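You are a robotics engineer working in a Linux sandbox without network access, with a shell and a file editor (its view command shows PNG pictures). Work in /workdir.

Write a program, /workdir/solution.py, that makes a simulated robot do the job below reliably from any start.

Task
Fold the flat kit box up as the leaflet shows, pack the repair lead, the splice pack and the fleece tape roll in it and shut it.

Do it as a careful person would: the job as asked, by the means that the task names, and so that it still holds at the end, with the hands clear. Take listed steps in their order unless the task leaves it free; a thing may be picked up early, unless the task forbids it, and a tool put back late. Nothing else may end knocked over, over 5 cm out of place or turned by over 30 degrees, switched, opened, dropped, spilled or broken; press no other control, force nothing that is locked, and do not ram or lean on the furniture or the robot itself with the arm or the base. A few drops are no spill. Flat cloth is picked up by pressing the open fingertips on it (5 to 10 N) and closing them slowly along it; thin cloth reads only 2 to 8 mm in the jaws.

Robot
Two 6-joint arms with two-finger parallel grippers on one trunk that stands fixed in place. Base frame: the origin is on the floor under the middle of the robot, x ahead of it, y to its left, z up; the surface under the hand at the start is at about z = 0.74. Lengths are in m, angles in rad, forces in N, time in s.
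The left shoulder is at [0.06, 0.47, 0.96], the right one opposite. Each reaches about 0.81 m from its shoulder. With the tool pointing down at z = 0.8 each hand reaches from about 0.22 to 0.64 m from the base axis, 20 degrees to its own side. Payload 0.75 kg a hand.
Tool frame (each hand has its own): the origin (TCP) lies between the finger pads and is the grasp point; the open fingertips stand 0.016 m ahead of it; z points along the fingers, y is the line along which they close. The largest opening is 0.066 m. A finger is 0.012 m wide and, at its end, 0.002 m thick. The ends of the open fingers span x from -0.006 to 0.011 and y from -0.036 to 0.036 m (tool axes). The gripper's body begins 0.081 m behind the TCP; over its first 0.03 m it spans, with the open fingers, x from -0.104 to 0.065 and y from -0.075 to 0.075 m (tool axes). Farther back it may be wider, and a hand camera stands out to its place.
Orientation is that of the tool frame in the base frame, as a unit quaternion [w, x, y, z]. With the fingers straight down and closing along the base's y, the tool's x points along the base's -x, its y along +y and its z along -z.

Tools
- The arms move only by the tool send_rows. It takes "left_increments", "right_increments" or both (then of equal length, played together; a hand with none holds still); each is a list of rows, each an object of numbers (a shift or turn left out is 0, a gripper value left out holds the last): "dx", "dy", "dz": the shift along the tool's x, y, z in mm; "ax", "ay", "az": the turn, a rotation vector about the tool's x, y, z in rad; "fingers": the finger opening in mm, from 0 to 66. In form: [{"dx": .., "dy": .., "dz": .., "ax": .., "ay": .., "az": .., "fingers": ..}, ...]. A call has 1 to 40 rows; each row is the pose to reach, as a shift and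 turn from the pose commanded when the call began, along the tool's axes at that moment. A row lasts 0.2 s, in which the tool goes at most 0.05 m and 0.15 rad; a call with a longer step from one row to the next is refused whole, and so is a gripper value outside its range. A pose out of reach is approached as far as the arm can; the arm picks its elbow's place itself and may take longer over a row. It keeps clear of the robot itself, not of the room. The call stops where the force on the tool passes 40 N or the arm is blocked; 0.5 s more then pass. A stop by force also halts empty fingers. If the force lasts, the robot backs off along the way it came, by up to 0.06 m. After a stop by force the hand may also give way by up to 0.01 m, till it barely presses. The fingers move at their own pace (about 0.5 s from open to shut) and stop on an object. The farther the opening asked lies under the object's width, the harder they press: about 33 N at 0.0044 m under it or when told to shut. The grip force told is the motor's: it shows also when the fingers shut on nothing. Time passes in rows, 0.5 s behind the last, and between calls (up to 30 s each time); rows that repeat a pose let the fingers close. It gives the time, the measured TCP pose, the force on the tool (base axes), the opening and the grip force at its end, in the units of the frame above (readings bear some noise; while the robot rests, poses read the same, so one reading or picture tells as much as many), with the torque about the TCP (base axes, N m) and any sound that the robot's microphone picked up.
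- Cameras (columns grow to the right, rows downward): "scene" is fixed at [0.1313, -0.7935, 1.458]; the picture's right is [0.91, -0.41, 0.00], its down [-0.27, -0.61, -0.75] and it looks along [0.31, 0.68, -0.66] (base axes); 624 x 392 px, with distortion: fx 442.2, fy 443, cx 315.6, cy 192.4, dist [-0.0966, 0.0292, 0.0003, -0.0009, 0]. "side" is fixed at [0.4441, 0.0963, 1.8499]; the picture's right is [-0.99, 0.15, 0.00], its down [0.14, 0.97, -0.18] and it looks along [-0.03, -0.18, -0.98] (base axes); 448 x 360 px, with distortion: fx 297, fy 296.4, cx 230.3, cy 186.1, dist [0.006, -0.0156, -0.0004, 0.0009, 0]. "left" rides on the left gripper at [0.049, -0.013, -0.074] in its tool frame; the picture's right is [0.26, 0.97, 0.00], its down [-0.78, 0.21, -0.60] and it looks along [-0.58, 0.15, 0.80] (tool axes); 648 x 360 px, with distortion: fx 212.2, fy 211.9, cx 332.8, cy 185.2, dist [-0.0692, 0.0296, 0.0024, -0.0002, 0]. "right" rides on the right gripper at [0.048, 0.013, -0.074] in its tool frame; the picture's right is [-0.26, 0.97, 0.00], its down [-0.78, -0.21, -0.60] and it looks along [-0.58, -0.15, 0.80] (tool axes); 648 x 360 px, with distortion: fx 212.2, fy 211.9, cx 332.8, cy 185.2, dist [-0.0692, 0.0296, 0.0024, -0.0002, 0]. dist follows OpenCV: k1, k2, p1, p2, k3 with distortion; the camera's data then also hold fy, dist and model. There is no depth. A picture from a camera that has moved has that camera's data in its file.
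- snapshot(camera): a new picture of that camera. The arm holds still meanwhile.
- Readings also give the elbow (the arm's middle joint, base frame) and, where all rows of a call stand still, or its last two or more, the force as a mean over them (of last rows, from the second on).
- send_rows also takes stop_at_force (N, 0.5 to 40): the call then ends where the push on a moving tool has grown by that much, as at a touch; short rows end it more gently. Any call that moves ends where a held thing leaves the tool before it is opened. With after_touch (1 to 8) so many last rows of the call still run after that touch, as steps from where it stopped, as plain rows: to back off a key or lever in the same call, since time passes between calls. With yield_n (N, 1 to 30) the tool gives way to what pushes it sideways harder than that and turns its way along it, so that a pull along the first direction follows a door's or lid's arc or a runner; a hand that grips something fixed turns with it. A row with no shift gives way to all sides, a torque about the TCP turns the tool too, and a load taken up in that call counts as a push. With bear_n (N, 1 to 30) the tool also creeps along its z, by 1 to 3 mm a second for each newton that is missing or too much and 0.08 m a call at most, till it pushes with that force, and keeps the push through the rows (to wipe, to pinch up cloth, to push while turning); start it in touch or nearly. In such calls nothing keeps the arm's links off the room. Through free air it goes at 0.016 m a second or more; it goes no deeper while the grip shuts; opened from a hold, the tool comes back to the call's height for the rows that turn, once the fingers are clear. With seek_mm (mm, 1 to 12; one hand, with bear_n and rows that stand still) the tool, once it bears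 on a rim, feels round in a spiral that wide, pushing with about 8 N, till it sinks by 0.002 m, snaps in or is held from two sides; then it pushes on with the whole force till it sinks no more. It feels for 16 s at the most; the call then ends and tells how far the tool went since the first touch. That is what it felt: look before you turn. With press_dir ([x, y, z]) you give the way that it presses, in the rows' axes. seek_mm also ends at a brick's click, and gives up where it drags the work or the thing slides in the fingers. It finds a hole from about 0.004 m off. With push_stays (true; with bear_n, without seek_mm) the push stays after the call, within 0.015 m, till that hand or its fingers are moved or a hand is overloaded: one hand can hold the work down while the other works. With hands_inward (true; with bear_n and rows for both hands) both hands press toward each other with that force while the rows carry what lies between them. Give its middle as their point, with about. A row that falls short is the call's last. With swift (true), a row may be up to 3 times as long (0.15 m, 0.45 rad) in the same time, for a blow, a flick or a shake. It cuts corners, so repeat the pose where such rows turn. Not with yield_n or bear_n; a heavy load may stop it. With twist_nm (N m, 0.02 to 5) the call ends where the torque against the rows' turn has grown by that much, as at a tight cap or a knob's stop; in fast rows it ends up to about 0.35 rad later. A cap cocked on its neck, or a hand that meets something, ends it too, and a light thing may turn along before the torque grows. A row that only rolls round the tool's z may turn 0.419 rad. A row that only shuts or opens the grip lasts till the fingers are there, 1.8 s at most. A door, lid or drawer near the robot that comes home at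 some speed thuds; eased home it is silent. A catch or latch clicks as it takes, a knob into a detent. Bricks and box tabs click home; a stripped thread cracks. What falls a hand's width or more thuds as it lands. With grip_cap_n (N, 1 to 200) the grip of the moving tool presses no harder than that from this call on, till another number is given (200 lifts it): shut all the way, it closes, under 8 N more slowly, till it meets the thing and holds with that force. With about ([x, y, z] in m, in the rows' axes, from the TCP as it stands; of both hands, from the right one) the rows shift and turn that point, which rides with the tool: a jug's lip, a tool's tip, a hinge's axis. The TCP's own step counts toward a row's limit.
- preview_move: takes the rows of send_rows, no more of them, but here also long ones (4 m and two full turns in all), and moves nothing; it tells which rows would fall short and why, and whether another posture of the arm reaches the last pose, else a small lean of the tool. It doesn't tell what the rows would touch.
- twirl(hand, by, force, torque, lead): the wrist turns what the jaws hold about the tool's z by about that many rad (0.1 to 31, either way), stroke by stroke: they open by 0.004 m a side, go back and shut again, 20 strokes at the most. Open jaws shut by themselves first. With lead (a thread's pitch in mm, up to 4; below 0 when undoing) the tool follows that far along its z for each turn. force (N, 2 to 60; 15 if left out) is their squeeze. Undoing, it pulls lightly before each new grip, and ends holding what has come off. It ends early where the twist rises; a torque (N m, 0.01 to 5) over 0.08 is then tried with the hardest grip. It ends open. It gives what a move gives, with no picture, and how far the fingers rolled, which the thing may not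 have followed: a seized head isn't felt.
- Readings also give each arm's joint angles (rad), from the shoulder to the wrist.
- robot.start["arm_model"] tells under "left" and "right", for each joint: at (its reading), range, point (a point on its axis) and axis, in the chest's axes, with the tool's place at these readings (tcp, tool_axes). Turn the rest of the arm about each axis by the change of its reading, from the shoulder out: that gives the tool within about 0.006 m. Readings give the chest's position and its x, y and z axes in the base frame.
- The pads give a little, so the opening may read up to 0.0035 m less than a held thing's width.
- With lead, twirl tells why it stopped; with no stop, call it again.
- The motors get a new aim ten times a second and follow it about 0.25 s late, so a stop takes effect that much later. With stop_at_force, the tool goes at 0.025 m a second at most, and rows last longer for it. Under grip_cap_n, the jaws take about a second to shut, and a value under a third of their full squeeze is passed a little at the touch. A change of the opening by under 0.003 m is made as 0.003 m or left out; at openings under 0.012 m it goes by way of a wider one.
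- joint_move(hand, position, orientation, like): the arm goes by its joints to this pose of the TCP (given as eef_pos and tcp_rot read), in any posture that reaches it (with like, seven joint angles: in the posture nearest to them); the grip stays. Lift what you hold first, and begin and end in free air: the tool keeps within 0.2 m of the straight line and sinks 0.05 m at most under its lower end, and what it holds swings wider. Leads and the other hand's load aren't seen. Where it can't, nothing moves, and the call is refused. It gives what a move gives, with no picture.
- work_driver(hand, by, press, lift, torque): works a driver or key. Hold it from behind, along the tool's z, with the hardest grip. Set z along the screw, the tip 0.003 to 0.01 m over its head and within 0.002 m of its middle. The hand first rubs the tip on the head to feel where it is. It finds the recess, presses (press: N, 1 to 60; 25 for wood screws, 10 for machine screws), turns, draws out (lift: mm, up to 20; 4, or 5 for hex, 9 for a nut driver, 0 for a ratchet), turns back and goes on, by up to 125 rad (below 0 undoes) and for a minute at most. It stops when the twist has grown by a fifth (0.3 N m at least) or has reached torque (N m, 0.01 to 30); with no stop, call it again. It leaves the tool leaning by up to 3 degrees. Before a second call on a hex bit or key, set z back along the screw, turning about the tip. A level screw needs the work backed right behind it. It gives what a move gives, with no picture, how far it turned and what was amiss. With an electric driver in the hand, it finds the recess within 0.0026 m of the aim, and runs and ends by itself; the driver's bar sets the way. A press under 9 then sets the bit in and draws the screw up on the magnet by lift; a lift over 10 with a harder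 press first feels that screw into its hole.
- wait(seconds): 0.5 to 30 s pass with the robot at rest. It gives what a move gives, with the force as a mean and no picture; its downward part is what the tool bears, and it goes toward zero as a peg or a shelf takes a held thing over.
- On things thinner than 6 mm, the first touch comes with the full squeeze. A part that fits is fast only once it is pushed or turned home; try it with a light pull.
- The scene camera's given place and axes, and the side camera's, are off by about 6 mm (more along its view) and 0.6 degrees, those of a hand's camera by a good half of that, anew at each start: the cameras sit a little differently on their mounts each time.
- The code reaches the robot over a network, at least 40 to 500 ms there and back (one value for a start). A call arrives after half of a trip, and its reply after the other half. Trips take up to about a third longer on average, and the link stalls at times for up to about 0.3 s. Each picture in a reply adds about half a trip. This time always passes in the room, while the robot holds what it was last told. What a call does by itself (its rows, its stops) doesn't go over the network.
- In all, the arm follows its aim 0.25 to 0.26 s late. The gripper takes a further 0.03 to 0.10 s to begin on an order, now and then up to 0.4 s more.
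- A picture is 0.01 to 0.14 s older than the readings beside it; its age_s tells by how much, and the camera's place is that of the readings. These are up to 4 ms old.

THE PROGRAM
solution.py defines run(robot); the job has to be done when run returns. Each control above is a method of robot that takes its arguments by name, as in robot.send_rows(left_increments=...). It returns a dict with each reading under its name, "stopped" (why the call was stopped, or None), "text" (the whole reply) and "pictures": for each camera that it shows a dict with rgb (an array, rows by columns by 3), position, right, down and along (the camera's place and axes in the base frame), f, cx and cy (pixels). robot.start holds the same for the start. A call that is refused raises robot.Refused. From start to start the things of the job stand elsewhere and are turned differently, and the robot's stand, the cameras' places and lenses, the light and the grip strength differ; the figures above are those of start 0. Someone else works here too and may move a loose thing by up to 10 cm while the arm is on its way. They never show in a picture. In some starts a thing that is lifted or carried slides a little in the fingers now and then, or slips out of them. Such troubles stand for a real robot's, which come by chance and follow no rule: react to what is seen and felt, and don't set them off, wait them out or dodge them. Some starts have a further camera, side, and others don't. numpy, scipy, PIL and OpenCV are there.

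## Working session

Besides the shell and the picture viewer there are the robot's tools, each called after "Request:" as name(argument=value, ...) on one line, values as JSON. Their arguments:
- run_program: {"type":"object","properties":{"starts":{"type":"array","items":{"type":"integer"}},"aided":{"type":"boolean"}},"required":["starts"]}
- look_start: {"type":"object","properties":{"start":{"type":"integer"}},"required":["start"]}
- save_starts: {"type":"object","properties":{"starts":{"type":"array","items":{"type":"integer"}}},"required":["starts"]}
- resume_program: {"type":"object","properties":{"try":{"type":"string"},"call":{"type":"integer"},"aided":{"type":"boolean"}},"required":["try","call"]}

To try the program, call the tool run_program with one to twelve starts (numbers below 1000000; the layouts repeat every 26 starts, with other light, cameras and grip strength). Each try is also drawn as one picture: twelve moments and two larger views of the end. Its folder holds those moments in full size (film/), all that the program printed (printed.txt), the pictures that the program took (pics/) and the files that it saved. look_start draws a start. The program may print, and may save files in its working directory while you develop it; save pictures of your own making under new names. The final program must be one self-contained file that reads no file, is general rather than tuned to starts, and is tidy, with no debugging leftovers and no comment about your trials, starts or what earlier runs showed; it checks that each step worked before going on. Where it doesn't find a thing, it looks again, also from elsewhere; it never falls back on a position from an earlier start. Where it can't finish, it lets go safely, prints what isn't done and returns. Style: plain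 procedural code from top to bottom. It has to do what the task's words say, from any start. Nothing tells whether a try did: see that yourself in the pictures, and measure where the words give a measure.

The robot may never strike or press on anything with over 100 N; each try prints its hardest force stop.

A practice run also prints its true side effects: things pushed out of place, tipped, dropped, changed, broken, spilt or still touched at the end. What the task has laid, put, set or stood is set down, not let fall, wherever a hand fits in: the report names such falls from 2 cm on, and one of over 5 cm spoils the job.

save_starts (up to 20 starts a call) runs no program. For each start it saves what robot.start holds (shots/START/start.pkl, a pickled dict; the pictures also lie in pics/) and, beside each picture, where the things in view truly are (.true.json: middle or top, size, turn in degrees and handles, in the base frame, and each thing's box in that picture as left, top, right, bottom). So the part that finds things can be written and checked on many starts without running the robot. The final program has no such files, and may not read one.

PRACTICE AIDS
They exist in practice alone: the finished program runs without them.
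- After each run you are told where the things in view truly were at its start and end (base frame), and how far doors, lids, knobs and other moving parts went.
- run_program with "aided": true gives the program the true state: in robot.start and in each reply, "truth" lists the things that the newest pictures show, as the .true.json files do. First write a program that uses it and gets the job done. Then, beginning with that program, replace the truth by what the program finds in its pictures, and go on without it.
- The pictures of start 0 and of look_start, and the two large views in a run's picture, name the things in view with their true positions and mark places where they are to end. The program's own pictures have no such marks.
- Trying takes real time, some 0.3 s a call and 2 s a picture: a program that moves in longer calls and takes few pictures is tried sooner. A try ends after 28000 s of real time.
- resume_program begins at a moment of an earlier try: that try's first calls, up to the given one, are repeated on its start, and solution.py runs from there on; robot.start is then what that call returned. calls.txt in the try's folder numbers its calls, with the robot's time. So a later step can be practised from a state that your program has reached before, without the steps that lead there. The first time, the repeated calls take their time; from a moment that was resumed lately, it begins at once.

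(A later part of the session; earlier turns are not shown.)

Request:
run_program(starts=[101,102,103,104,105,106,107,108])

```text
start 101: the program ran to its end; ended at 1151 s after 678 calls; force stops 2, the hardest at 40 N; side effects: none; picture: runs/068_start101/film.png
truly, at the start (base frame, m): flat kit box middle [0.362, 0.101, 0.741], turned 165.0 degrees; repair lead middle [0.249, 0.46, 0.75], turned -85.0 degrees; flat kit box inside top [0.361, 0.099, 0.743], turned 165.0 degrees; splice pack middle [0.478, 0.419, 0.751], turned -88.0 degrees; fleece tape roll middle [0.629, -0.327, 0.749], turned -174.0 degrees; flat kit box back wall middle [0.328, -0.02, 0.741], turned to -0.0 degrees (shut 90.0, open 0.0); flat kit box left back ear middle [0.449, -0.053, 0.741], turned to 0.0 degrees (shut 90.0, open 0.0); flat kit box lid middle [0.296, -0.136, 0.741], turned to 0.0 degrees (shut 90.0, open 0.0); flat kit box right back ear middle [0.207, 0.014, 0.741], turned to 0.0 degrees (shut 90.0, open 0.0); flat kit box left side middle [0.483, 0.067, 0.741], turned to 0.0 degrees (shut 90.0, open 0.0); flat kit box left lid wing middle [0.407, -0.17, 0.741], turned to 0.0 degrees (shut 90.0, open 0.0); flat kit box inner wall middle [0.41, 0.274, 0.741], turned to 0.0 degrees (shut 90.0, open 0.0); flat kit box right lid wing middle [0.183, -0.109, 0.741], turned to 0.0 degrees (shut 90.0, open 0.0); flat kit box right side middle [0.24, 0.134, 0.741], turned to 0.0 degrees (shut 90.0, open 0.0); flat kit box wall top middle [0.402, 0.249, 0.741], turned to -0.0 degrees (shut 90.0, open 0.0); flat kit box front wall middle [0.395, 0.222, 0.741], turned to -0.0 degrees (shut 90.0, open 0.0)
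truly, at the end (base frame, m): flat kit box middle [0.401, 0.001, 0.741], turned 179.0 degrees; repair lead middle [0.359, -0.005, 0.753], turned 88.0 degrees; flat kit box inside top [0.401, -0.001, 0.743], turned 179.0 degrees; splice pack middle [0.442, 0.037, 0.754], turned 89.0 degrees; fleece tape roll middle [0.437, -0.047, 0.752], turned -110.0 degrees; flat kit box wall top middle [0.403, 0.1, 0.79], turned to 81.4 degrees (shut 90.0, open 0.0); flat kit box front wall middle [0.403, 0.103, 0.766], turned to 89.5 degrees (shut 90.0, open 0.0); flat kit box back wall middle [0.399, -0.102, 0.766], turned to 87.5 degrees (shut 90.0, open 0.0); flat kit box inner wall middle [0.402, 0.096, 0.767], turned to 97.6 degrees (shut 90.0, open 0.0); flat kit box left front ear middle [0.475, 0.098, 0.766], turned to 89.6 degrees (shut 90.0, open 0.0); flat kit box left back ear middle [0.473, -0.099, 0.766], turned to 89.4 degrees (shut 90.0, open 0.0); flat kit box right front ear middle [0.33, 0.101, 0.765], turned to 89.6 degrees (shut 90.0, open 0.0); flat kit box lid flap middle [0.402, 0.091, 0.763], turned to 85.3 degrees (shut 90.0, open 0.0); flat kit box right back ear middle [0.324, -0.096, 0.765], turned to 89.4 degrees (shut 90.0, open 0.0); harness clip middle [0.729, -0.496, 0.752], turned -20.0 degrees; parts bin middle [0.75, -0.52, 0.79], turned -88.0 degrees
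truly, parts that move: flat kit box back wall turns from 90 (shut) to 0 (open) degrees: -0 at the start, -8 to 90.5 on the way, 87.5 at the end; flat kit box left back ear turns from 90 (shut) to 0 (open) degrees: 0 at the start, -27.9 to 154.3 on the way, 89.4 at the end; flat kit box lid turns from 90 (shut) to 0 (open) degrees: 0 at the start, -3.7 to 94.5 on the way, 94.4 at the end; flat kit box right back ear turns from 90 (shut) to 0 (open) degrees: 0 at the start, -27.9 to 152.7 on the way, 89.4 at the end; flat kit box left side turns from 90 (shut) to 0 (open) degrees: 0 at the start, 0 to 146.2 on the way, 89.6 at the end; flat kit box left lid wing turns from 90 (shut) to 0 (open) degrees: 0 at the start, 0 to 162 on the way, 95.6 at the end; flat kit box inner wall turns from 90 (shut) to 0 (open) degrees: 0 at the start, 0 to 110.7 on the way, 97.6 at the end; flat kit box right lid wing turns from 90 (shut) to 0 (open) degrees: 0 at the start, -0.1 to 151.4 on the way, 89.7 at the end
The box is folded, packed and shut.

start 102: the program ran to its end; ended at 1013 s after 636 calls; force stops 0; side effects: none; picture: runs/068_start102/film.png
truly, at the start (base frame, m): flat kit box middle [0.432, 0.109, 0.741], turned 180.0 degrees; repair lead middle [0.423, 0.432, 0.75], turned 95.0 degrees; flat kit box inside top [0.432, 0.107, 0.743], turned 180.0 degrees; splice pack middle [0.274, 0.353, 0.751], turned 102.0 degrees; fleece tape roll middle [0.488, -0.409, 0.749], turned 3.0 degrees; flat kit box right back ear middle [0.306, -0.016, 0.741], turned to 0.0 degrees (shut 90.0, open 0.0); flat kit box right lid wing middle [0.316, -0.141, 0.741], turned to 0.0 degrees (shut 90.0, open 0.0); flat kit box back wall middle [0.432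, -0.017, 0.741], turned to -0.0 degrees (shut 90.0, open 0.0); flat kit box lid middle [0.431, -0.138, 0.741], turned to 0.0 degrees (shut 90.0, open 0.0); flat kit box inner wall middle [0.432, 0.289, 0.741], turned to 0.0 degrees (shut 90.0, open 0.0); flat kit box wall top middle [0.432, 0.262, 0.741], turned to -0.0 degrees (shut 90.0, open 0.0); flat kit box front wall middle [0.432, 0.235, 0.741], turned to -0.0 degrees (shut 90.0, open 0.0); flat kit box right front ear middle [0.307, 0.236, 0.741], turned to -0.0 degrees (shut 90.0, open 0.0); flat kit box right side middle [0.306, 0.109, 0.741], turned to 0.0 degrees (shut 90.0, open 0.0); flat kit box left front ear middle [0.558, 0.236, 0.741], turned to -0.0 degrees (shut 90.0, open 0.0); flat kit box left back ear middle [0.557, -0.017, 0.741], turned to 0.0 degrees (shut 90.0, open 0.0)
truly, at the end (base frame, m): flat kit box middle [0.395, 0.001, 0.741], turned 180.0 degrees; repair lead middle [0.352, -0.003, 0.753], turned -90.0 degrees; splice pack middle [0.436, 0.04, 0.754], turned -90.0 degrees; fleece tape roll middle [0.434, -0.045, 0.752], turned 85.0 degrees; flat kit box wall top middle [0.395, 0.099, 0.79], turned to 81.0 degrees (shut 90.0, open 0.0); flat kit box front wall middle [0.395, 0.103, 0.766], turned to 89.5 degrees (shut 90.0, open 0.0); flat kit box inner wall middle [0.395, 0.096, 0.767], turned to 98.1 degrees (shut 90.0, open 0.0); flat kit box back wall middle [0.395, -0.102, 0.766], turned to 87.5 degrees (shut 90.0, open 0.0); flat kit box left front ear middle [0.468, 0.099, 0.766], turned to 89.6 degrees (shut 90.0, open 0.0); flat kit box lid flap middle [0.395, 0.091, 0.763], turned to 85.4 degrees (shut 90.0, open 0.0); flat kit box left back ear middle [0.469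, -0.098, 0.766], turned to 89.4 degrees (shut 90.0, open 0.0); flat kit box right front ear middle [0.323, 0.1, 0.765], turned to 89.6 degrees (shut 90.0, open 0.0); harness clip middle [0.729, -0.496, 0.752], turned -20.0 degrees; parts bin middle [0.75, -0.52, 0.79], turned -88.0 degrees; harness clip middle [0.751, -0.548, 0.752], turned 10.0 degrees
truly, parts that move: flat kit box right back ear turns from 90 (shut) to 0 (open) degrees: 0 at the start, -23.7 to 155.4 on the way, 89.4 at the end; flat kit box right lid wing turns from 90 (shut) to 0 (open) degrees: 0 at the start, 0 to 156.2 on the way, 92.8 at the end; flat kit box back wall turns from 90 (shut) to 0 (open) degrees: -0 at the start, -12.4 to 90.6 on the way, 87.5 at the end; flat kit box lid turns from 90 (shut) to 0 (open) degrees: 0 at the start, -8.2 to 94.5 on the way, 94.4 at the end; flat kit box inner wall turns from 90 (shut) to 0 (open) degrees: 0 at the start, 0 to 110.3 on the way, 98.1 at the end; flat kit box wall top turns from 90 (shut) to 0 (open) degrees: -0 at the start, -0 to 98.3 on the way, 81 at the end; flat kit box front wall turns from 90 (shut) to 0 (open) degrees: -0 at the start, -0 to 90.6 on the way, 89.5 at the end; flat kit box right front ear turns from 90 (shut) to 0 (open) degrees: -0 at the start, -23.7 to 139.3 on the way, 89.6 at the end
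The box is folded, packed and shut.

start 103: the program ran to its end; ended at 1082 s after 661 calls; force stops 0; side effects: none; picture: runs/068_start103/film.png
truly, at the start (base frame, m): flat kit box middle [0.432, 0.195, 0.741], turned 160.0 degrees; repair lead middle [0.558, 0.466, 0.75], turned 134.0 degrees; flat kit box inside top [0.432, 0.193, 0.743], turned 160.0 degrees; splice pack middle [0.351, 0.483, 0.751], turned 76.0 degrees; fleece tape roll middle [0.512, -0.281, 0.749], turned -92.0 degrees; flat kit box right lid wing middle [0.238, -0.001, 0.741], turned to 0.0 degrees (shut 90.0, open 0.0); flat kit box lid middle [0.349, -0.037, 0.741], turned to 0.0 degrees (shut 90.0, open 0.0); flat kit box right back ear middle [0.272, 0.119, 0.741], turned to 0.0 degrees (shut 90.0, open 0.0); flat kit box back wall middle [0.39, 0.076, 0.741], turned to -0.0 degrees (shut 90.0, open 0.0); flat kit box right front ear middle [0.357, 0.357, 0.741], turned to -0.0 degrees (shut 90.0, open 0.0); flat kit box lid flap middle [0.309, -0.146, 0.741], turned to 0.0 degrees (shut 90.0, open 0.0); flat kit box inner wall middle [0.493, 0.364, 0.741], turned to 0.0 degrees (shut 90.0, open 0.0); flat kit box wall top middle [0.484, 0.339, 0.741], turned to -0.0 degrees (shut 90.0, open 0.0); flat kit box front wall middle [0.475, 0.313, 0.741], turned to -0.0 degrees (shut 90.0, open 0.0); flat kit box left lid wing middle [0.456, -0.08, 0.741], turned to 0.0 degrees (shut 90.0, open 0.0); flat kit box right side middle [0.314, 0.237, 0.741], turned to 0.0 degrees (shut 90.0, open 0.0)
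truly, at the end (base frame, m): flat kit box middle [0.404, 0.001, 0.741], turned 179.0 degrees; repair lead middle [0.358, 0.0, 0.753], turned 90.0 degrees; flat kit box inside top [0.404, -0.001, 0.743], turned 179.0 degrees; splice pack middle [0.444, 0.037, 0.754], turned -90.0 degrees; fleece tape roll middle [0.444, -0.048, 0.752], turned -30.0 degrees; flat kit box wall top middle [0.405, 0.1, 0.79], turned to 82.2 degrees (shut 90.0, open 0.0); flat kit box back wall middle [0.403, -0.101, 0.766], turned to 87.5 degrees (shut 90.0, open 0.0); flat kit box front wall middle [0.405, 0.103, 0.766], turned to 89.5 degrees (shut 90.0, open 0.0); flat kit box inner wall middle [0.405, 0.096, 0.767], turned to 96.9 degrees (shut 90.0, open 0.0); flat kit box left back ear middle [0.478, -0.098, 0.765], turned to 89.5 degrees (shut 90.0, open 0.0); flat kit box left front ear middle [0.477, 0.099, 0.765], turned to 89.6 degrees (shut 90.0, open 0.0); flat kit box lid flap middle [0.405, 0.091, 0.763], turned to 85.3 degrees (shut 90.0, open 0.0); flat kit box right front ear middle [0.333, 0.1, 0.765], turned to 89.6 degrees (shut 90.0, open 0.0); flat kit box right back ear middle [0.329, -0.097, 0.765], turned to 89.4 degrees (shut 90.0, open 0.0); harness clip middle [0.779, -0.446, 0.752], turned -20.0 degrees; kit box leaflet middle [0.731, 0.135, 0.873], turned -87.0 degrees
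truly, parts that move: flat kit box right lid wing turns from 90 (shut) to 0 (open) degrees: 0 at the start, 0 to 156.3 on the way, 92.8 at the end; flat kit box lid turns from 90 (shut) to 0 (open) degrees: 0 at the start, -4.4 to 94.5 on the way, 94.4 at the end; flat kit box right back ear turns from 90 (shut) to 0 (open) degrees: 0 at the start, -27.7 to 153.5 on the way, 89.4 at the end; flat kit box back wall turns from 90 (shut) to 0 (open) degrees: -0 at the start, -9 to 90.6 on the way, 87.5 at the end; flat kit box right front ear turns from 90 (shut) to 0 (open) degrees: -0 at the start, -27.7 to 137.2 on the way, 89.6 at the end; flat kit box lid flap turns from 90 (shut) to 0 (open) degrees: 0 at the start, 0 to 105.3 on the way, 85.3 at the end; flat kit box inner wall turns from 90 (shut) to 0 (open) degrees: 0 at the start, 0 to 109.6 on the way, 96.9 at the end; flat kit box wall top turns from 90 (shut) to 0 (open) degrees: -0 at the start, -0 to 98.4 on the way, 82.2 at the end
The box is folded, packed and shut.

start 104: the program ran to its end; ended at 1345 s after 735 calls; force stops 3, the hardest at 40 N; side effects: none; picture: runs/068_start104/film.png
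truly, at the start (base frame, m): flat kit box middle [0.423, -0.054, 0.741], turned -179.0 degrees; repair lead middle [0.415, 0.324, 0.75], turned -129.0 degrees; flat kit box inside top [0.423, -0.056, 0.743], turned -179.0 degrees; splice pack middle [0.558, 0.316, 0.751], turned 127.0 degrees; fleece tape roll middle [0.518, -0.493, 0.749], turned 78.0 degrees; flat kit box right back ear middle [0.3, -0.182, 0.741], turned to 0.0 degrees (shut 90.0, open 0.0); flat kit box right side middle [0.297, -0.057, 0.741], turned to 0.0 degrees (shut 90.0, open 0.0); flat kit box back wall middle [0.425, -0.18, 0.741], turned to -0.0 degrees (shut 90.0, open 0.0); flat kit box right front ear middle [0.295, 0.071, 0.741], turned to -0.0 degrees (shut 90.0, open 0.0); flat kit box right lid wing middle [0.312, -0.306, 0.741], turned to 0.0 degrees (shut 90.0, open 0.0); flat kit box inner wall middle [0.42, 0.126, 0.741], turned to 0.0 degrees (shut 90.0, open 0.0); flat kit box wall top middle [0.42, 0.099, 0.741], turned to -0.0 degrees (shut 90.0, open 0.0); flat kit box front wall middle [0.421, 0.072, 0.741], turned to -0.0 degrees (shut 90.0, open 0.0); flat kit box lid middle [0.428, -0.3, 0.741], turned to 0.0 degrees (shut 90.0, open 0.0); flat kit box left back ear middle [0.551, -0.177, 0.741], turned to 0.0 degrees (shut 90.0, open 0.0); flat kit box left side middle [0.549, -0.052, 0.741], turned to 0.0 degrees (shut 90.0, open 0.0)
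truly, at the end (base frame, m): flat kit box middle [0.392, 0.0, 0.741], turned 180.0 degrees; repair lead middle [0.35, -0.001, 0.753], turned 90.0 degrees; flat kit box inside top [0.392, -0.002, 0.743], turned 180.0 degrees; splice pack middle [0.434, 0.044, 0.754], turned -90.0 degrees; fleece tape roll middle [0.43, -0.04, 0.752], turned 170.0 degrees; flat kit box lid flap middle [0.391, -0.293, 0.903], turned to 64.5 degrees (shut 90.0, open 0.0); flat kit box lid middle [0.391, -0.218, 0.827], turned to -0.9 degrees (shut 90.0, open 0.0); flat kit box left lid wing middle [0.485, -0.21, 0.844], turned to 99.0 degrees (shut 90.0, open 0.0); flat kit box right lid wing middle [0.295, -0.209, 0.844], turned to 91.9 degrees (shut 90.0, open 0.0); flat kit box wall top middle [0.392, 0.098, 0.79], turned to 81.5 degrees (shut 90.0, open 0.0); flat kit box back wall middle [0.391, -0.121, 0.756], turned to 37.0 degrees (shut 90.0, open 0.0); flat kit box front wall middle [0.392, 0.102, 0.766], turned to 89.5 degrees (shut 90.0, open 0.0); flat kit box inner wall middle [0.392, 0.094, 0.767], turned to 97.5 degrees (shut 90.0, open 0.0); flat kit box left front ear middle [0.465, 0.098, 0.766], turned to 89.6 degrees (shut 90.0, open 0.0); flat kit box left back ear middle [0.466, -0.098, 0.766], turned to 91.8 degrees (shut 90.0, open 0.0); flat kit box right front ear middle [0.32, 0.098, 0.765], turned to 89.6 degrees (shut 90.0, open 0.0)
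truly, parts that move: flat kit box right back ear turns from 90 (shut) to 0 (open) degrees: 0 at the start, -22.4 to 152.2 on the way, 89.9 at the end; flat kit box right side turns from 90 (shut) to 0 (open) degrees: 0 at the start, 0 to 144.1 on the way, 90.2 at the end; flat kit box back wall turns from 90 (shut) to 0 (open) degrees: -0 at the start, -12.7 to 37.7 on the way, 37 at the end; flat kit box right front ear turns from 90 (shut) to 0 (open) degrees: -0 at the start, -22.4 to 137.4 on the way, 89.6 at the end; flat kit box right lid wing turns from 90 (shut) to 0 (open) degrees: 0 at the start, 0 to 154.6 on the way, 91.9 at the end; flat kit box inner wall turns from 90 (shut) to 0 (open) degrees: 0 at the start, 0 to 108.9 on the way, 97.5 at the end; flat kit box wall top turns from 90 (shut) to 0 (open) degrees: -0 at the start, -0.1 to 98.3 on the way, 81.5 at the end; flat kit box front wall turns from 90 (shut) to 0 (open) degrees: -0 at the start, -0 to 90.8 on the way, 89.5 at the end
Not done: pack the three things; shut the lid

start 105: the program ran to its end; ended at 1104 s after 646 calls; force stops 0; side effects: none; picture: runs/068_start105/film.png
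truly, at the start (base frame, m): flat kit box middle [0.447, 0.064, 0.741], turned 170.0 degrees; repair lead middle [0.434, 0.308, 0.75], turned -168.0 degrees; flat kit box inside top [0.447, 0.062, 0.743], turned 170.0 degrees; splice pack middle [0.662, 0.283, 0.751], turned -5.0 degrees; fleece tape roll middle [0.374, -0.411, 0.749], turned -35.0 degrees; flat kit box right back ear middle [0.301, -0.036, 0.741], turned to 0.0 degrees (shut 90.0, open 0.0); flat kit box inner wall middle [0.48, 0.241, 0.741], turned to 0.0 degrees (shut 90.0, open 0.0); flat kit box back wall middle [0.425, -0.06, 0.741], turned to -0.0 degrees (shut 90.0, open 0.0); flat kit box right lid wing middle [0.288, -0.16, 0.741], turned to 0.0 degrees (shut 90.0, open 0.0); flat kit box wall top middle [0.475, 0.215, 0.741], turned to -0.0 degrees (shut 90.0, open 0.0); flat kit box lid middle [0.403, -0.178, 0.741], turned to 0.0 degrees (shut 90.0, open 0.0); flat kit box front wall middle [0.47, 0.188, 0.741], turned to -0.0 degrees (shut 90.0, open 0.0); flat kit box right front ear middle [0.347, 0.212, 0.741], turned to -0.0 degrees (shut 90.0, open 0.0); flat kit box right side middle [0.324, 0.087, 0.741], turned to 0.0 degrees (shut 90.0, open 0.0); flat kit box left front ear middle [0.594, 0.167, 0.741], turned to -0.0 degrees (shut 90.0, open 0.0); flat kit box left back ear middle [0.548, -0.082, 0.741], turned to 0.0 degrees (shut 90.0, open 0.0)
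truly, at the end (base frame, m): flat kit box middle [0.41, 0.0, 0.741], turned 180.0 degrees; repair lead middle [0.368, -0.004, 0.753], turned 89.0 degrees; splice pack middle [0.451, 0.035, 0.754], turned -90.0 degrees; fleece tape roll middle [0.454, -0.048, 0.752], turned 45.0 degrees; flat kit box wall top middle [0.41, 0.098, 0.79], turned to 81.9 degrees (shut 90.0, open 0.0); flat kit box front wall middle [0.41, 0.102, 0.766], turned to 89.5 degrees (shut 90.0, open 0.0); flat kit box back wall middle [0.409, -0.103, 0.766], turned to 87.5 degrees (shut 90.0, open 0.0); flat kit box inner wall middle [0.41, 0.095, 0.767], turned to 97.1 degrees (shut 90.0, open 0.0); flat kit box left front ear middle [0.482, 0.098, 0.766], turned to 89.6 degrees (shut 90.0, open 0.0); flat kit box left back ear middle [0.484, -0.099, 0.766], turned to 89.4 degrees (shut 90.0, open 0.0); flat kit box lid flap middle [0.41, 0.09, 0.763], turned to 85.3 degrees (shut 90.0, open 0.0); flat kit box right front ear middle [0.337, 0.099, 0.766], turned to 89.6 degrees (shut 90.0, open 0.0); flat kit box right back ear middle [0.335, -0.098, 0.766], turned to 89.4 degrees (shut 90.0, open 0.0)
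truly, parts that move: flat kit box right back ear turns from 90 (shut) to 0 (open) degrees: 0 at the start, -23.4 to 151.5 on the way, 89.4 at the end; flat kit box inner wall turns from 90 (shut) to 0 (open) degrees: 0 at the start, 0 to 110.7 on the way, 97.1 at the end; flat kit box back wall turns from 90 (shut) to 0 (open) degrees: -0 at the start, -13 to 90.5 on the way, 87.5 at the end; flat kit box right lid wing turns from 90 (shut) to 0 (open) degrees: 0 at the start, 0 to 156.4 on the way, 92.9 at the end; flat kit box wall top turns from 90 (shut) to 0 (open) degrees: -0 at the start, -0 to 98.3 on the way, 81.9 at the end; flat kit box lid turns from 90 (shut) to 0 (open) degrees: 0 at the start, -7.9 to 94.5 on the way, 94.4 at the end; flat kit box front wall turns from 90 (shut) to 0 (open) degrees: -0 at the start, -0 to 90.7 on the way, 89.5 at the end; flat kit box right front ear turns from 90 (shut) to 0 (open) degrees: -0 at the start, -23.5 to 144.1 on the way, 89.6 at the end
The box is folded, packed and shut.

start 106: the program ran to its end; ended at 1082 s after 615 calls; force stops 0; side effects: none; picture: runs/068_start106/film.png
truly, at the start (base frame, m): flat kit box middle [0.433, 0.074, 0.741], turned 149.0 degrees; repair lead middle [0.427, 0.407, 0.75], turned -69.0 degrees; flat kit box inside top [0.432, 0.072, 0.743], turned 149.0 degrees; splice pack middle [0.662, 0.346, 0.751], turned 88.0 degrees; fleece tape roll middle [0.498, -0.409, 0.749], turned -33.0 degrees; flat kit box right front ear middle [0.391, 0.248, 0.741], turned to -0.0 degrees (shut 90.0, open 0.0); flat kit box back wall middle [0.368, -0.034, 0.741], turned to -0.0 degrees (shut 90.0, open 0.0); flat kit box lid middle [0.305,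 -0.137, 0.741], turned to 0.0 degrees (shut 90.0, open 0.0); flat kit box right side middle [0.325, 0.139, 0.741], turned to 0.0 degrees (shut 90.0, open 0.0); flat kit box left lid wing middle [0.403, -0.2, 0.741], turned to 0.0 degrees (shut 90.0, open 0.0); flat kit box left back ear middle [0.475, -0.098, 0.741], turned to 0.0 degrees (shut 90.0, open 0.0); flat kit box right lid wing middle [0.204, -0.08, 0.741], turned to 0.0 degrees (shut 90.0, open 0.0); flat kit box right back ear middle [0.26, 0.031, 0.741], turned to 0.0 degrees (shut 90.0, open 0.0); flat kit box front wall middle [0.498, 0.182, 0.741], turned to -0.0 degrees (shut 90.0, open 0.0); flat kit box wall top middle [0.512, 0.205, 0.741], turned to -0.0 degrees (shut 90.0, open 0.0); flat kit box inner wall middle [0.526, 0.228, 0.741], turned to 0.0 degrees (shut 90.0, open 0.0)
truly, at the end (base frame, m): flat kit box middle [0.399, 0.002, 0.741], turned 179.0 degrees; flat kit box inside top [0.399, 0.0, 0.743], turned 179.0 degrees; splice pack middle [0.441, 0.033, 0.754], turned -91.0 degrees; fleece tape roll middle [0.438, -0.05, 0.752], turned 48.0 degrees; flat kit box wall top middle [0.4, 0.1, 0.79], turned to 81.9 degrees (shut 90.0, open 0.0); flat kit box back wall middle [0.397, -0.101, 0.766], turned to 87.5 degrees (shut 90.0, open 0.0); flat kit box front wall middle [0.4, 0.104, 0.766], turned to 89.5 degrees (shut 90.0, open 0.0); flat kit box left back ear middle [0.472, -0.098, 0.765], turned to 89.4 degrees (shut 90.0, open 0.0); flat kit box inner wall middle [0.4, 0.097, 0.767], turned to 97.1 degrees (shut 90.0, open 0.0); flat kit box left front ear middle [0.472, 0.099, 0.766], turned to 89.6 degrees (shut 90.0, open 0.0); flat kit box right front ear middle [0.328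, 0.101, 0.766], turned to 89.6 degrees (shut 90.0, open 0.0); flat kit box lid flap middle [0.4, 0.092, 0.763], turned to 85.3 degrees (shut 90.0, open 0.0); flat kit box right back ear middle [0.323, -0.096, 0.766], turned to 89.4 degrees (shut 90.0, open 0.0); harness clip middle [0.779, -0.496, 0.752], turned -20.0 degrees
truly, parts that move: flat kit box right front ear turns from 90 (shut) to 0 (open) degrees: -0 at the start, -19.1 to 141 on the way, 89.6 at the end; flat kit box back wall turns from 90 (shut) to 0 (open) degrees: -0 at the start, -13.2 to 90.5 on the way, 87.5 at the end; flat kit box lid turns from 90 (shut) to 0 (open) degrees: 0 at the start, -6.8 to 94.5 on the way, 94.4 at the end; flat kit box right side turns from 90 (shut) to 0 (open) degrees: 0 at the start, 0 to 143 on the way, 89.8 at the end; flat kit box left lid wing turns from 90 (shut) to 0 (open) degrees: 0 at the start, -0.1 to 165.3 on the way, 97.7 at the end; flat kit box left back ear turns from 90 (shut) to 0 (open) degrees: 0 at the start, -66.1 to 157.1 on the way, 89.4 at the end; flat kit box right lid wing turns from 90 (shut) to 0 (open) degrees: 0 at the start, 0 to 159.3 on the way, 94.7 at the end; flat kit box right back ear turns from 90 (shut) to 0 (open) degrees: 0 at the start, -19.1 to 152 on the way, 89.4 at the end
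The box is folded, packed and shut.

start 107: the program ran to its end; ended at 1104 s after 709 calls; force stops 2, the hardest at 51 N; side effects: none; picture: runs/068_start107/film.png
truly, at the start (base frame, m): flat kit box middle [0.447, 0.177, 0.741], turned 166.0 degrees; repair lead middle [0.337, 0.4, 0.75], turned 61.0 degrees; flat kit box inside top [0.447, 0.175, 0.743], turned 166.0 degrees; splice pack middle [0.569, 0.456, 0.751], turned 167.0 degrees; fleece tape roll middle [0.436, -0.308, 0.749], turned 92.0 degrees; flat kit box right lid wing middle [0.275, -0.038, 0.741], turned to 0.0 degrees (shut 90.0, open 0.0); flat kit box right back ear middle [0.296, 0.085, 0.741], turned to 0.0 degrees (shut 90.0, open 0.0); flat kit box right front ear middle [0.355, 0.33, 0.741], turned to -0.0 degrees (shut 90.0, open 0.0); flat kit box lid middle [0.389, -0.063, 0.741], turned to 0.0 degrees (shut 90.0, open 0.0); flat kit box back wall middle [0.417, 0.054, 0.741], turned to -0.0 degrees (shut 90.0, open 0.0); flat kit box inner wall middle [0.49, 0.352, 0.741], turned to 0.0 degrees (shut 90.0, open 0.0); flat kit box lid flap middle [0.361, -0.175, 0.741], turned to 0.0 degrees (shut 90.0, open 0.0); flat kit box wall top middle [0.483, 0.325, 0.741], turned to -0.0 degrees (shut 90.0, open 0.0); flat kit box right side middle [0.325, 0.206, 0.741], turned to 0.0 degrees (shut 90.0, open 0.0); flat kit box front wall middle [0.477, 0.299, 0.741], turned to -0.0 degrees (shut 90.0, open 0.0); flat kit box left lid wing middle [0.501, -0.093, 0.741], turned to 0.0 degrees (shut 90.0, open 0.0)
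truly, at the end (base frame, m): flat kit box middle [0.375, 0.066, 0.741], turned -170.0 degrees; repair lead middle [0.339, 0.054, 0.753], turned -79.0 degrees; flat kit box inside top [0.375, 0.065, 0.743], turned -170.0 degrees; splice pack middle [0.411, 0.112, 0.754], turned 100.0 degrees; fleece tape roll middle [0.426, 0.032, 0.752], turned 148.0 degrees; flat kit box lid flap middle [0.434, -0.278, 0.772], turned to 66.3 degrees (shut 90.0, open 0.0); flat kit box wall top middle [0.358, 0.164, 0.79], turned to 81.6 degrees (shut 90.0, open 0.0); flat kit box left front ear middle [0.43, 0.176, 0.765], turned to 89.6 degrees (shut 90.0, open 0.0); flat kit box right lid wing middle [0.322, -0.195, 0.768], turned to 91.3 degrees (shut 90.0, open 0.0); flat kit box front wall middle [0.358, 0.167, 0.766], turned to 89.5 degrees (shut 90.0, open 0.0); flat kit box inner wall middle [0.359, 0.16, 0.767], turned to 97.5 degrees (shut 90.0, open 0.0); flat kit box lid middle [0.417, -0.176, 0.749], turned to -2.6 degrees (shut 90.0, open 0.0); flat kit box left lid wing middle [0.511, -0.162, 0.768], turned to 94.1 degrees (shut 90.0, open 0.0); flat kit box right front ear middle [0.287, 0.151, 0.766], turned to 89.6 degrees (shut 90.0, open 0.0); flat kit box left side middle [0.475, 0.084, 0.766], turned to 90.2 degrees (shut 90.0, open 0.0); flat kit box back wall middle [0.396, -0.057, 0.744], turned to 4.9 degrees (shut 90.0, open 0.0)
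truly, parts that move: flat kit box right lid wing turns from 90 (shut) to 0 (open) degrees: 0 at the start, -0.1 to 153.8 on the way, 91.3 at the end; flat kit box right back ear turns from 90 (shut) to 0 (open) degrees: 0 at the start, -23.4 to 154.4 on the way, 91.2 at the end; flat kit box right front ear turns from 90 (shut) to 0 (open) degrees: -0 at the start, -23.4 to 137.4 on the way, 89.6 at the end; flat kit box lid turns from 90 (shut) to 0 (open) degrees: 0 at the start, -8.9 to 14.1 on the way, -2.6 at the end; flat kit box back wall turns from 90 (shut) to 0 (open) degrees: -0 at the start, -13.3 to 37.8 on the way, 4.9 at the end; flat kit box inner wall turns from 90 (shut) to 0 (open) degrees: 0 at the start, 0 to 110.1 on the way, 97.5 at the end; flat kit box lid flap turns from 90 (shut) to 0 (open) degrees: 0 at the start, 0 to 113.7 on the way, 66.3 at the end; flat kit box wall top turns from 90 (shut) to 0 (open) degrees: -0 at the start, -0 to 98.5 on the way, 81.6 at the end
The box is folded, packed and shut.

start 108: the program ran to its end; ended at 1106 s after 644 calls; force stops 0; side effects: none; picture: runs/068_start108/film.png
truly, at the start (base frame, m): flat kit box middle [0.429, 0.088, 0.741], turned 178.0 degrees; repair lead middle [0.377, 0.385, 0.75], turned 107.0 degrees; flat kit box inside top [0.429, 0.086, 0.743], turned 178.0 degrees; splice pack middle [0.652, 0.447, 0.751], turned -143.0 degrees; fleece tape roll middle [0.464, -0.412, 0.749], turned -22.0 degrees; flat kit box right back ear middle [0.3, -0.033, 0.741], turned to 0.0 degrees (shut 90.0, open 0.0); flat kit box back wall middle [0.425, -0.038, 0.741], turned to -0.0 degrees (shut 90.0, open 0.0); flat kit box right lid wing middle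 [0.305, -0.158, 0.741], turned to 0.0 degrees (shut 90.0, open 0.0); flat kit box lid middle [0.421, -0.158, 0.741], turned to 0.0 degrees (shut 90.0, open 0.0); flat kit box right side middle [0.303, 0.092, 0.741], turned to 0.0 degrees (shut 90.0, open 0.0); flat kit box right front ear middle [0.308, 0.219, 0.741], turned to -0.0 degrees (shut 90.0, open 0.0); flat kit box front wall middle [0.433, 0.214, 0.741], turned to -0.0 degrees (shut 90.0, open 0.0); flat kit box wall top middle [0.434, 0.241, 0.741], turned to -0.0 degrees (shut 90.0, open 0.0); flat kit box inner wall middle [0.435, 0.268, 0.741], turned to 0.0 degrees (shut 90.0, open 0.0); flat kit box left back ear middle [0.551, -0.041, 0.741], turned to 0.0 degrees (shut 90.0, open 0.0); flat kit box left lid wing middle [0.537, -0.165, 0.741], turned to 0.0 degrees (shut 90.0, open 0.0)
truly, at the end (base frame, m): flat kit box middle [0.404, 0.001, 0.741], turned -180.0 degrees; repair lead middle [0.36, -0.003, 0.753], turned -90.0 degrees; flat kit box inside top [0.404, -0.001, 0.743], turned -180.0 degrees; splice pack middle [0.443, 0.037, 0.754], turned 90.0 degrees; fleece tape roll middle [0.446, -0.051, 0.752], turned 61.0 degrees; flat kit box wall top middle [0.404, 0.1, 0.79], turned to 81.8 degrees (shut 90.0, open 0.0); flat kit box back wall middle [0.405, -0.102, 0.766], turned to 87.5 degrees (shut 90.0, open 0.0); flat kit box front wall middle [0.404, 0.103, 0.766], turned to 89.5 degrees (shut 90.0, open 0.0); flat kit box left back ear middle [0.479, -0.097, 0.766], turned to 89.4 degrees (shut 90.0, open 0.0); flat kit box inner wall middle [0.404, 0.096, 0.767], turned to 97.3 degrees (shut 90.0, open 0.0); flat kit box left front ear middle [0.477, 0.1, 0.766], turned to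 89.6 degrees (shut 90.0, open 0.0); flat kit box lid flap middle [0.404, 0.091, 0.763], turned to 85.3 degrees (shut 90.0, open 0.0); flat kit box right back ear middle [0.33, -0.097, 0.766], turned to 89.4 degrees (shut 90.0, open 0.0); flat kit box right front ear middle [0.332, 0.099, 0.766], turned to 89.6 degrees (shut 90.0, open 0.0); harness clip middle [0.779, -0.496, 0.752], turned -20.0 degrees
truly, parts that move: flat kit box right back ear turns from 90 (shut) to 0 (open) degrees: 0 at the start, -26.2 to 153.4 on the way, 89.4 at the end; flat kit box back wall turns from 90 (shut) to 0 (open) degrees: -0 at the start, -13 to 90.5 on the way, 87.5 at the end; flat kit box right lid wing turns from 90 (shut) to 0 (open) degrees: 0 at the start, 0 to 155.7 on the way, 92.4 at the end; flat kit box lid turns from 90 (shut) to 0 (open) degrees: 0 at the start, -6.5 to 94.5 on the way, 94.4 at the end; flat kit box right side turns from 90 (shut) to 0 (open) degrees: 0 at the start, 0 to 145.6 on the way, 89.6 at the end; flat kit box right front ear turns from 90 (shut) to 0 (open) degrees: -0 at the start, -26.3 to 140.7 on the way, 89.6 at the end; flat kit box front wall turns from 90 (shut) to 0 (open) degrees: -0 at the start, -0 to 90.7 on the way, 89.5 at the end; flat kit box wall top turns from 90 (shut) to 0 (open) degrees: -0 at the start, -0 to 98.4 on the way, 81.8 at the end
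The box is folded, packed and shut.
```

View /workdir/runs/068_start107/film.png

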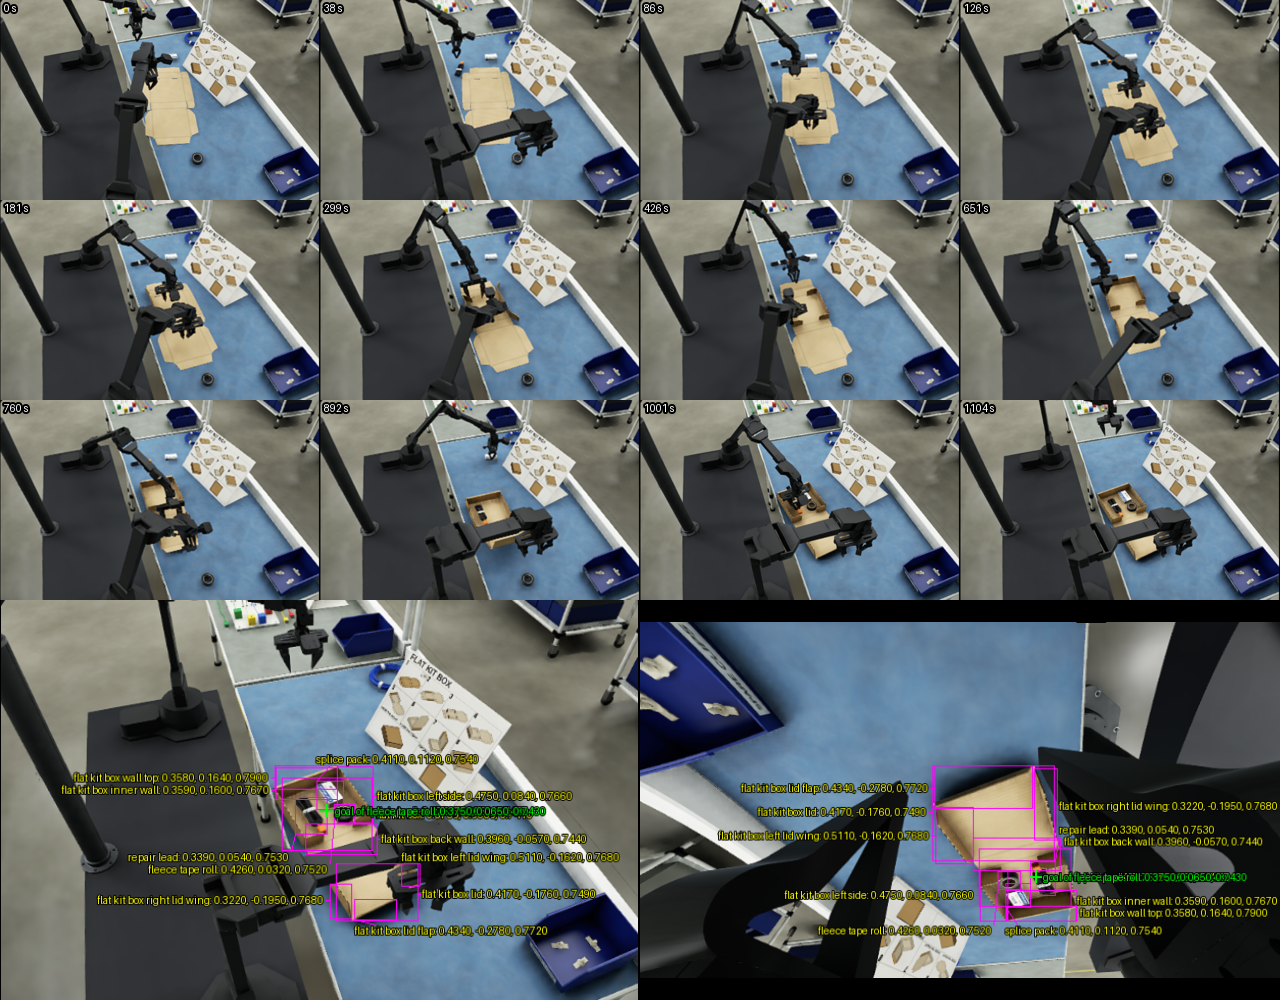

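```bash
cd /workdir; ls runs/068_start107 runs/068_start107/pics | head -30; grep -n -i "stop" runs/068_start107/calls.txt | head; tail -150 runs/068_start107/calls.txt | cut -c1-150 | grep -v "send_rows" | head -40; cat src/dev.py; cat b.sh sm.sh
```

```text
runs/068_start107:
calls.txt
film
film.png
pics
printed.txt
solution.py

runs/068_start107/pics:
000_left.json
000_left.png
000_right.json
000_right.png
000_scene.json
000_scene.png
000_side.json
000_side.png
002_left.json
002_left.png
003_right.json
003_right.png
006_left.json
006_left.png
007_right.json
007_right.png
009_left.json
009_left.png
010_right.json
010_right.png
013_left.json
566 894.6 s snapshot
575 906.0 s snapshot
576 906.2 s snapshot
579 912.5 s snapshot
581 913.9 s snapshot
588 923.5 s snapshot
591 928.1 s snapshot
593 929.6 s snapshot
594 929.8 s snapshot
596 931.3 s snapshot
597 931.5 s snapshot
599 933.0 s snapshot
600 933.2 s snapshot
604 939.9 s snapshot
606 941.3 s snapshot
613 949.2 s snapshot
614 949.5 s snapshot
623 964.7 s snapshot
624 965.0 s snapshot
627 968.6 s snapshot
630 975.7 s snapshot
632 977.3 s snapshot
633 977.5 s snapshot
635 979.0 s snapshot
636 979.2 s snapshot
638 980.8 s snapshot
639 981.0 s snapshot
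643 990.2 s snapshot
645 991.8 s snapshot
652 1000.3 s snapshot
653 1000.5 s snapshot
662 1011.0 s snapshot
663 1011.3 s snapshot
664 1012.6 s snapshot
667 1015.7 s snapshot
698 1086.2 s wait
702 1092.3 s snapshot
703 1092.5 s snapshot
QUIET=False
SHORT={'inner wall':'in','wall top':'top','front wall':'fw','back wall':'bw','lid':'lid','lid flap':'flap'}
def slim(r):
    return {k: v for k, v in r.items() if k not in ('pictures', 'arm_model')}
def note_move(r, options):
    W['calls']=W.get('calls',0)+1
    LOG.append(('move', dict(W['cmd']), slim(r), options, W['calls']))
    extra = [l for l in r['text'].split('\n') if not l.startswith(('left_', 'right_', 'clock', 'chest', 'left joints', 'right joints','stops so far'))]
    if (extra or r['stopped']) and 'left the tool' not in r['text']: print('  call', W['calls'], ' '.join(extra).replace('(the readings are from after the stop)','').replace('; the commanded pose is now the measured one','').replace('the force on the tool passed its limit','force')[:200])
def note_snap(name, r):
    W['calls']=W.get('calls',0)+1
    if 'truth' in r: W.setdefault('truth',{}).update({t['name'].replace('flat kit box ', ''): dict(t,call=W['calls']) for t in r['truth']})
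    LOG.append(('snap', name, r['pictures'][name], slim(W['now']), r.get('truth'), W['calls'], W.get('tag'), state()))
def state():
    return pickle.loads(pickle.dumps({k:v for k,v in W.items() if k not in ('robot','now','pics')}))
def angles(fresh=0):
    T=W.get('truth',{}); out=[]; W.setdefault('far',1)
    for n,t in T.items():
        if 'now' in t and t['call']>=fresh and abs(t['now'])>0.9:
            w=n.split(); k=SHORT.get(n) or ('N' if (w[0]=='right')==(W['far']<0) else 'F')+''.join(x[0] for x in w[1:])
            out.append('%s=%.0f'%(k,t['now']))
    b=T.get('flat kit box')
    return ' '.join(sorted(out))+(' |%d %d %d %d t%d'%(*(np.array(b['centre'])*1e3).round(),b['yaw'],b['tilt']) if b else '')
def show(tag,*hands,cams=('side',)):
    W['tag']=tag; c=W['calls']+1
    for n in cams*(not QUIET): snap(n if n in W['cal'] else 'scene')
    print(tag,'#%d'%W['calls'],*['%s%s%s w%.0f'%(h[0],local(tip(h)[0]).round(0),(way(1,0,0)@np.array(W['now'][h+'_wrist_force']),way(0,1,0)@np.array(W['now'][h+'_wrist_force']),W['now'][h+'_wrist_force'][2])*np.ones(3)//1,W['now'][h+'_grip_width']*1e3) for h in hands],angles(c))
def save():
    pickle.dump(LOG, open('log.pkl', 'wb'))
_print=print; TRACE=[]
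def print(*a): TRACE.append(' '.join(map(str,a)))
def run(robot):
    try:
        begin(robot); W['calls']=0; LOG.append(('start',robot.start)); main()
    finally:
        save(); open('trace.txt','w').write('\n'.join(TRACE)+'\n')
def steps(first=0,last=99):
    out=[]
    for k,(what,step) in enumerate(STEPS):
        if first<=k<=last:
            print('== %d %s #%d t%.0f'%(k,what,W['calls'],W['now']['clock'])); ok=step()
            W['tag']='after %d'%k; snap('scene'); W['tag']=''; print('==',ok,angles(W['calls']))
            out.append('%d#%d'%(k,W['calls']))
            if not ok: out.append('FAILED '+what); break
    if last>=8: stand_clear(); W['tag']='end'; snap('scene'); print('== end',angles(W['calls']))
    _print(*out,'t%.0f'%W['now']['clock'],'stops',sum('stopped in' in l for l in TRACE))
def note_cal(m): print('cal',len(m),np.median([x[2] for x in m]),W['box']*1e3)
def note_spot(n,s,p):
    t=W.get('truth',{}).get(n)
    print('  spot #%d %s %.2f'%(W['calls'],n[:6],s),(p[:2]*1e3).round(),'%.0f'%np.degrees(p[2]),*(('d',((p[:2]-t['centre'][:2])*1e3).round(),'z%.0f t%d'%(t['centre'][2]*1e3,t['tilt'])) if t else ()))
def peek(h, only=None):
    if QUIET: return ''
    c=W['calls']+1; W['tag']=''; snap(h)
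    s=angles(c).split(' |')[0].split()
    return ' '.join(x for x in s if x.split('=')[0] in W.get('watch',[x.split('=')[0]]))
TN={'inner':'inner wall','top':'wall top','front':'front wall','back':'back wall','lid':'lid','flap':'lid flap'}
def tname(n):
    if n in TN: return TN[n]
    w=n.split(); return ('right ' if (w[0]=='near')==(W['far']<0) else 'left ')+' '.join(w[1:]).replace('wing','lid wing')
def true_fold(n):
    t=W.get('truth',{}).get(tname(n)); return '%.0f%s'%(t['now'],'' if t['call']>W['calls']-3 else '?') if t else '-'
def note_wait(): W['calls']+=1
def note(tag,h): print('  %s #%d w%.1f g%.0f F%.0f'%(tag,W['calls'],opening(h),felt(h)[2],np.linalg.norm(felt(h)[0])))
def note_fit(q,names):
    b=W.get('truth',{}).get('flat kit box')
    print('fit #%d q%.2f'%(W['calls'],q),'%.0f %.0f %.1f'%(*W['box'][:2]*1e3,np.degrees(W['box'][2])),'d%.0f %.0f %.1f'%(*(W['box'][:2]-b['centre'][:2])*1e3,(np.degrees(W['box'][2])-b['yaw']+180)%360-180) if b else '',*['%s %.0f/%s'%(''.join(x[:2] for x in n.split()),W['fold'][n],true_fold(n)) for n in names])
    LOG.append(('state',W['calls'],state()))
def resume(run, call):
    for e in pickle.load(open('/workdir/runs/%s/log.pkl'%run,'rb')):
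        if e[0]=='snap' and e[5]==call: W.update(e[7]); W['now']=e[3]
        if e[0]=='state' and e[1]==call: W.update(e[2])
    assert W['calls']==call
    return W['front'],W['back']
def _cloud():
    pts=[]
    for (x0,x1),(y0,y1),(z0,z1) in [((-28,28),(-76,76),(-105,-72)),((25,61),(-25,25),(-92,-70)),((-115,-40),(-23,23),(-152,-92)),((-35,35),(-35,35),(-230,-105)),((-26,26),(-50,50),(-72,-45)),((-8,12),(-36,36),(-45,16))]:
        g=np.stack(np.meshgrid(*[np.linspace(a,b,int((b-a)/14)+2) for a,b in ((x0,x1),(y0,y1),(z0,z1))]),-1).reshape(-1,3)
        pts.append(g[(g==[x0,y0,z0]).any(1)|(g==[x1,y1,z1]).any(1)])
    return np.vstack(pts)/1e3
CLOUD=_cloud(); _send=send
def send(paths,**o):
    from scipy.spatial import cKDTree
    n=max(map(len,paths.values())); worst=1
    def real(h,p,R): return fk(h,bent(h,ik(h,p,R),W['cal'][h]))
    for i in list(range(0,n,3))+[n-1]:
        P=[real(h,*(paths[h][min(i,len(paths[h])-1)][:2] if h in paths else W['cmd'][h])) for h in HANDS]
        if np.linalg.norm(P[0][0]-P[1][0])<0.3:
            worst=min(worst,cKDTree(P[0][0]+CLOUD@P[0][1].T).query(P[1][0]+CLOUD@P[1][1].T,distance_upper_bound=0.03)[0].min())
    if worst<0.012: print('  NEAR %.0f call %d'%(worst*1e3,W['calls']+1))
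    far=max(stretch(h,*x[:2]) for h in paths for x in paths[h])
    if far>0.597: print('  STRETCH %.3f call %d'%(far,W['calls']+1))
    Q=np.array([ik(h,*x[:2]) for h in paths for x in paths[h]])
    if Q[:,4].min()<0.2 or np.abs(Q[:,5]).max()>2.95 or Q[:,1].max()>1.21: print('  JOINT q5 %.2f q6 %.2f q2 %.2f call %d'%(Q[:,4].min(),np.abs(Q[:,5]).max(),Q[:,1].max(),W['calls']+1))
    return _send(paths,**o)

def auto(prefix, first, last=8):
    """Resumes whichever logged start of a run has a step boundary at the present clock."""
    import glob
    for d in glob.glob('/workdir/runs/%s_start*'%prefix):
        m=re.search(r'== %d .* #(\d+) t(\d+)'%first,open(d+'/trace.txt').read())
        if m and abs(int(m[2])-W['now']['clock'])<1.5: resume(d.split('/')[-1],int(m[1])); return steps(first,last)
    raise RuntimeError('no such moment %s'%W['now']['clock'])

def quiet():
    global QUIET; QUIET=True
def note_resync(d,h):
    if np.abs(d).max()>0.012: note('resync %s' % (d*1e3).round(), h)
#!/bin/bash
cd /workdir; cat src/geo.py src/cal.py src/mot.py src/trk.py src/see.py src/fold.py src/lid.py src/pack.py src/job.py src/dev.py > solution.py
if [ -f "$1" ]; then cat "$1" >> solution.py; else printf 'def main():\n    %s\n' "$1" >> solution.py; fi; python3 -m py_compile solution.py
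#!/bin/bash
# one-glance summary of runs: sm.sh NNN
for d in runs/$1_*; do echo "### $d"; python3 - $d <<'P'
import sys,re
o=[]
for l in open(sys.argv[1]+'/trace.txt'):
    l=l.strip()
    if re.match(r'== \d',l): o.append('\n[%s %s]'%(l[3],l.split()[-2]))
    elif l.startswith('== F'): o.append('FAIL '+l[8:])
    elif l.startswith('fit'):
        m=re.findall(r'(\w+ -?\d+/\S+)',l); q=float(l.split()[2][1:])
        if m or q<0.5: o.append(' '.join(x.replace(' ','') if '?' not in x and '/-' not in x else x.replace(' ','').split('/')[0] for x in m)+(' q%.2f%s'%(q,l.split()[1]) if q<0.5 else '')+';')
    elif l.startswith('call'): o.append('!%s:%s'%(l.split()[1],'reach' if 'out of reach' in l else 'click' if 'click' in l else 'thud' if 'thud' in l else ' '.join(l.split()[2:])[-38:]))
    elif l.startswith(('NEAR','JOINT','STRETCH')): o.append(l[0]+l.split()[-1])
    elif l.startswith(('drag','grip','put')): o.append(l.split()[0]+(':'+l.split()[1][0] if l[0]!='d' else ''))
print(' '.join(o).strip()); print(l)
P
done
```

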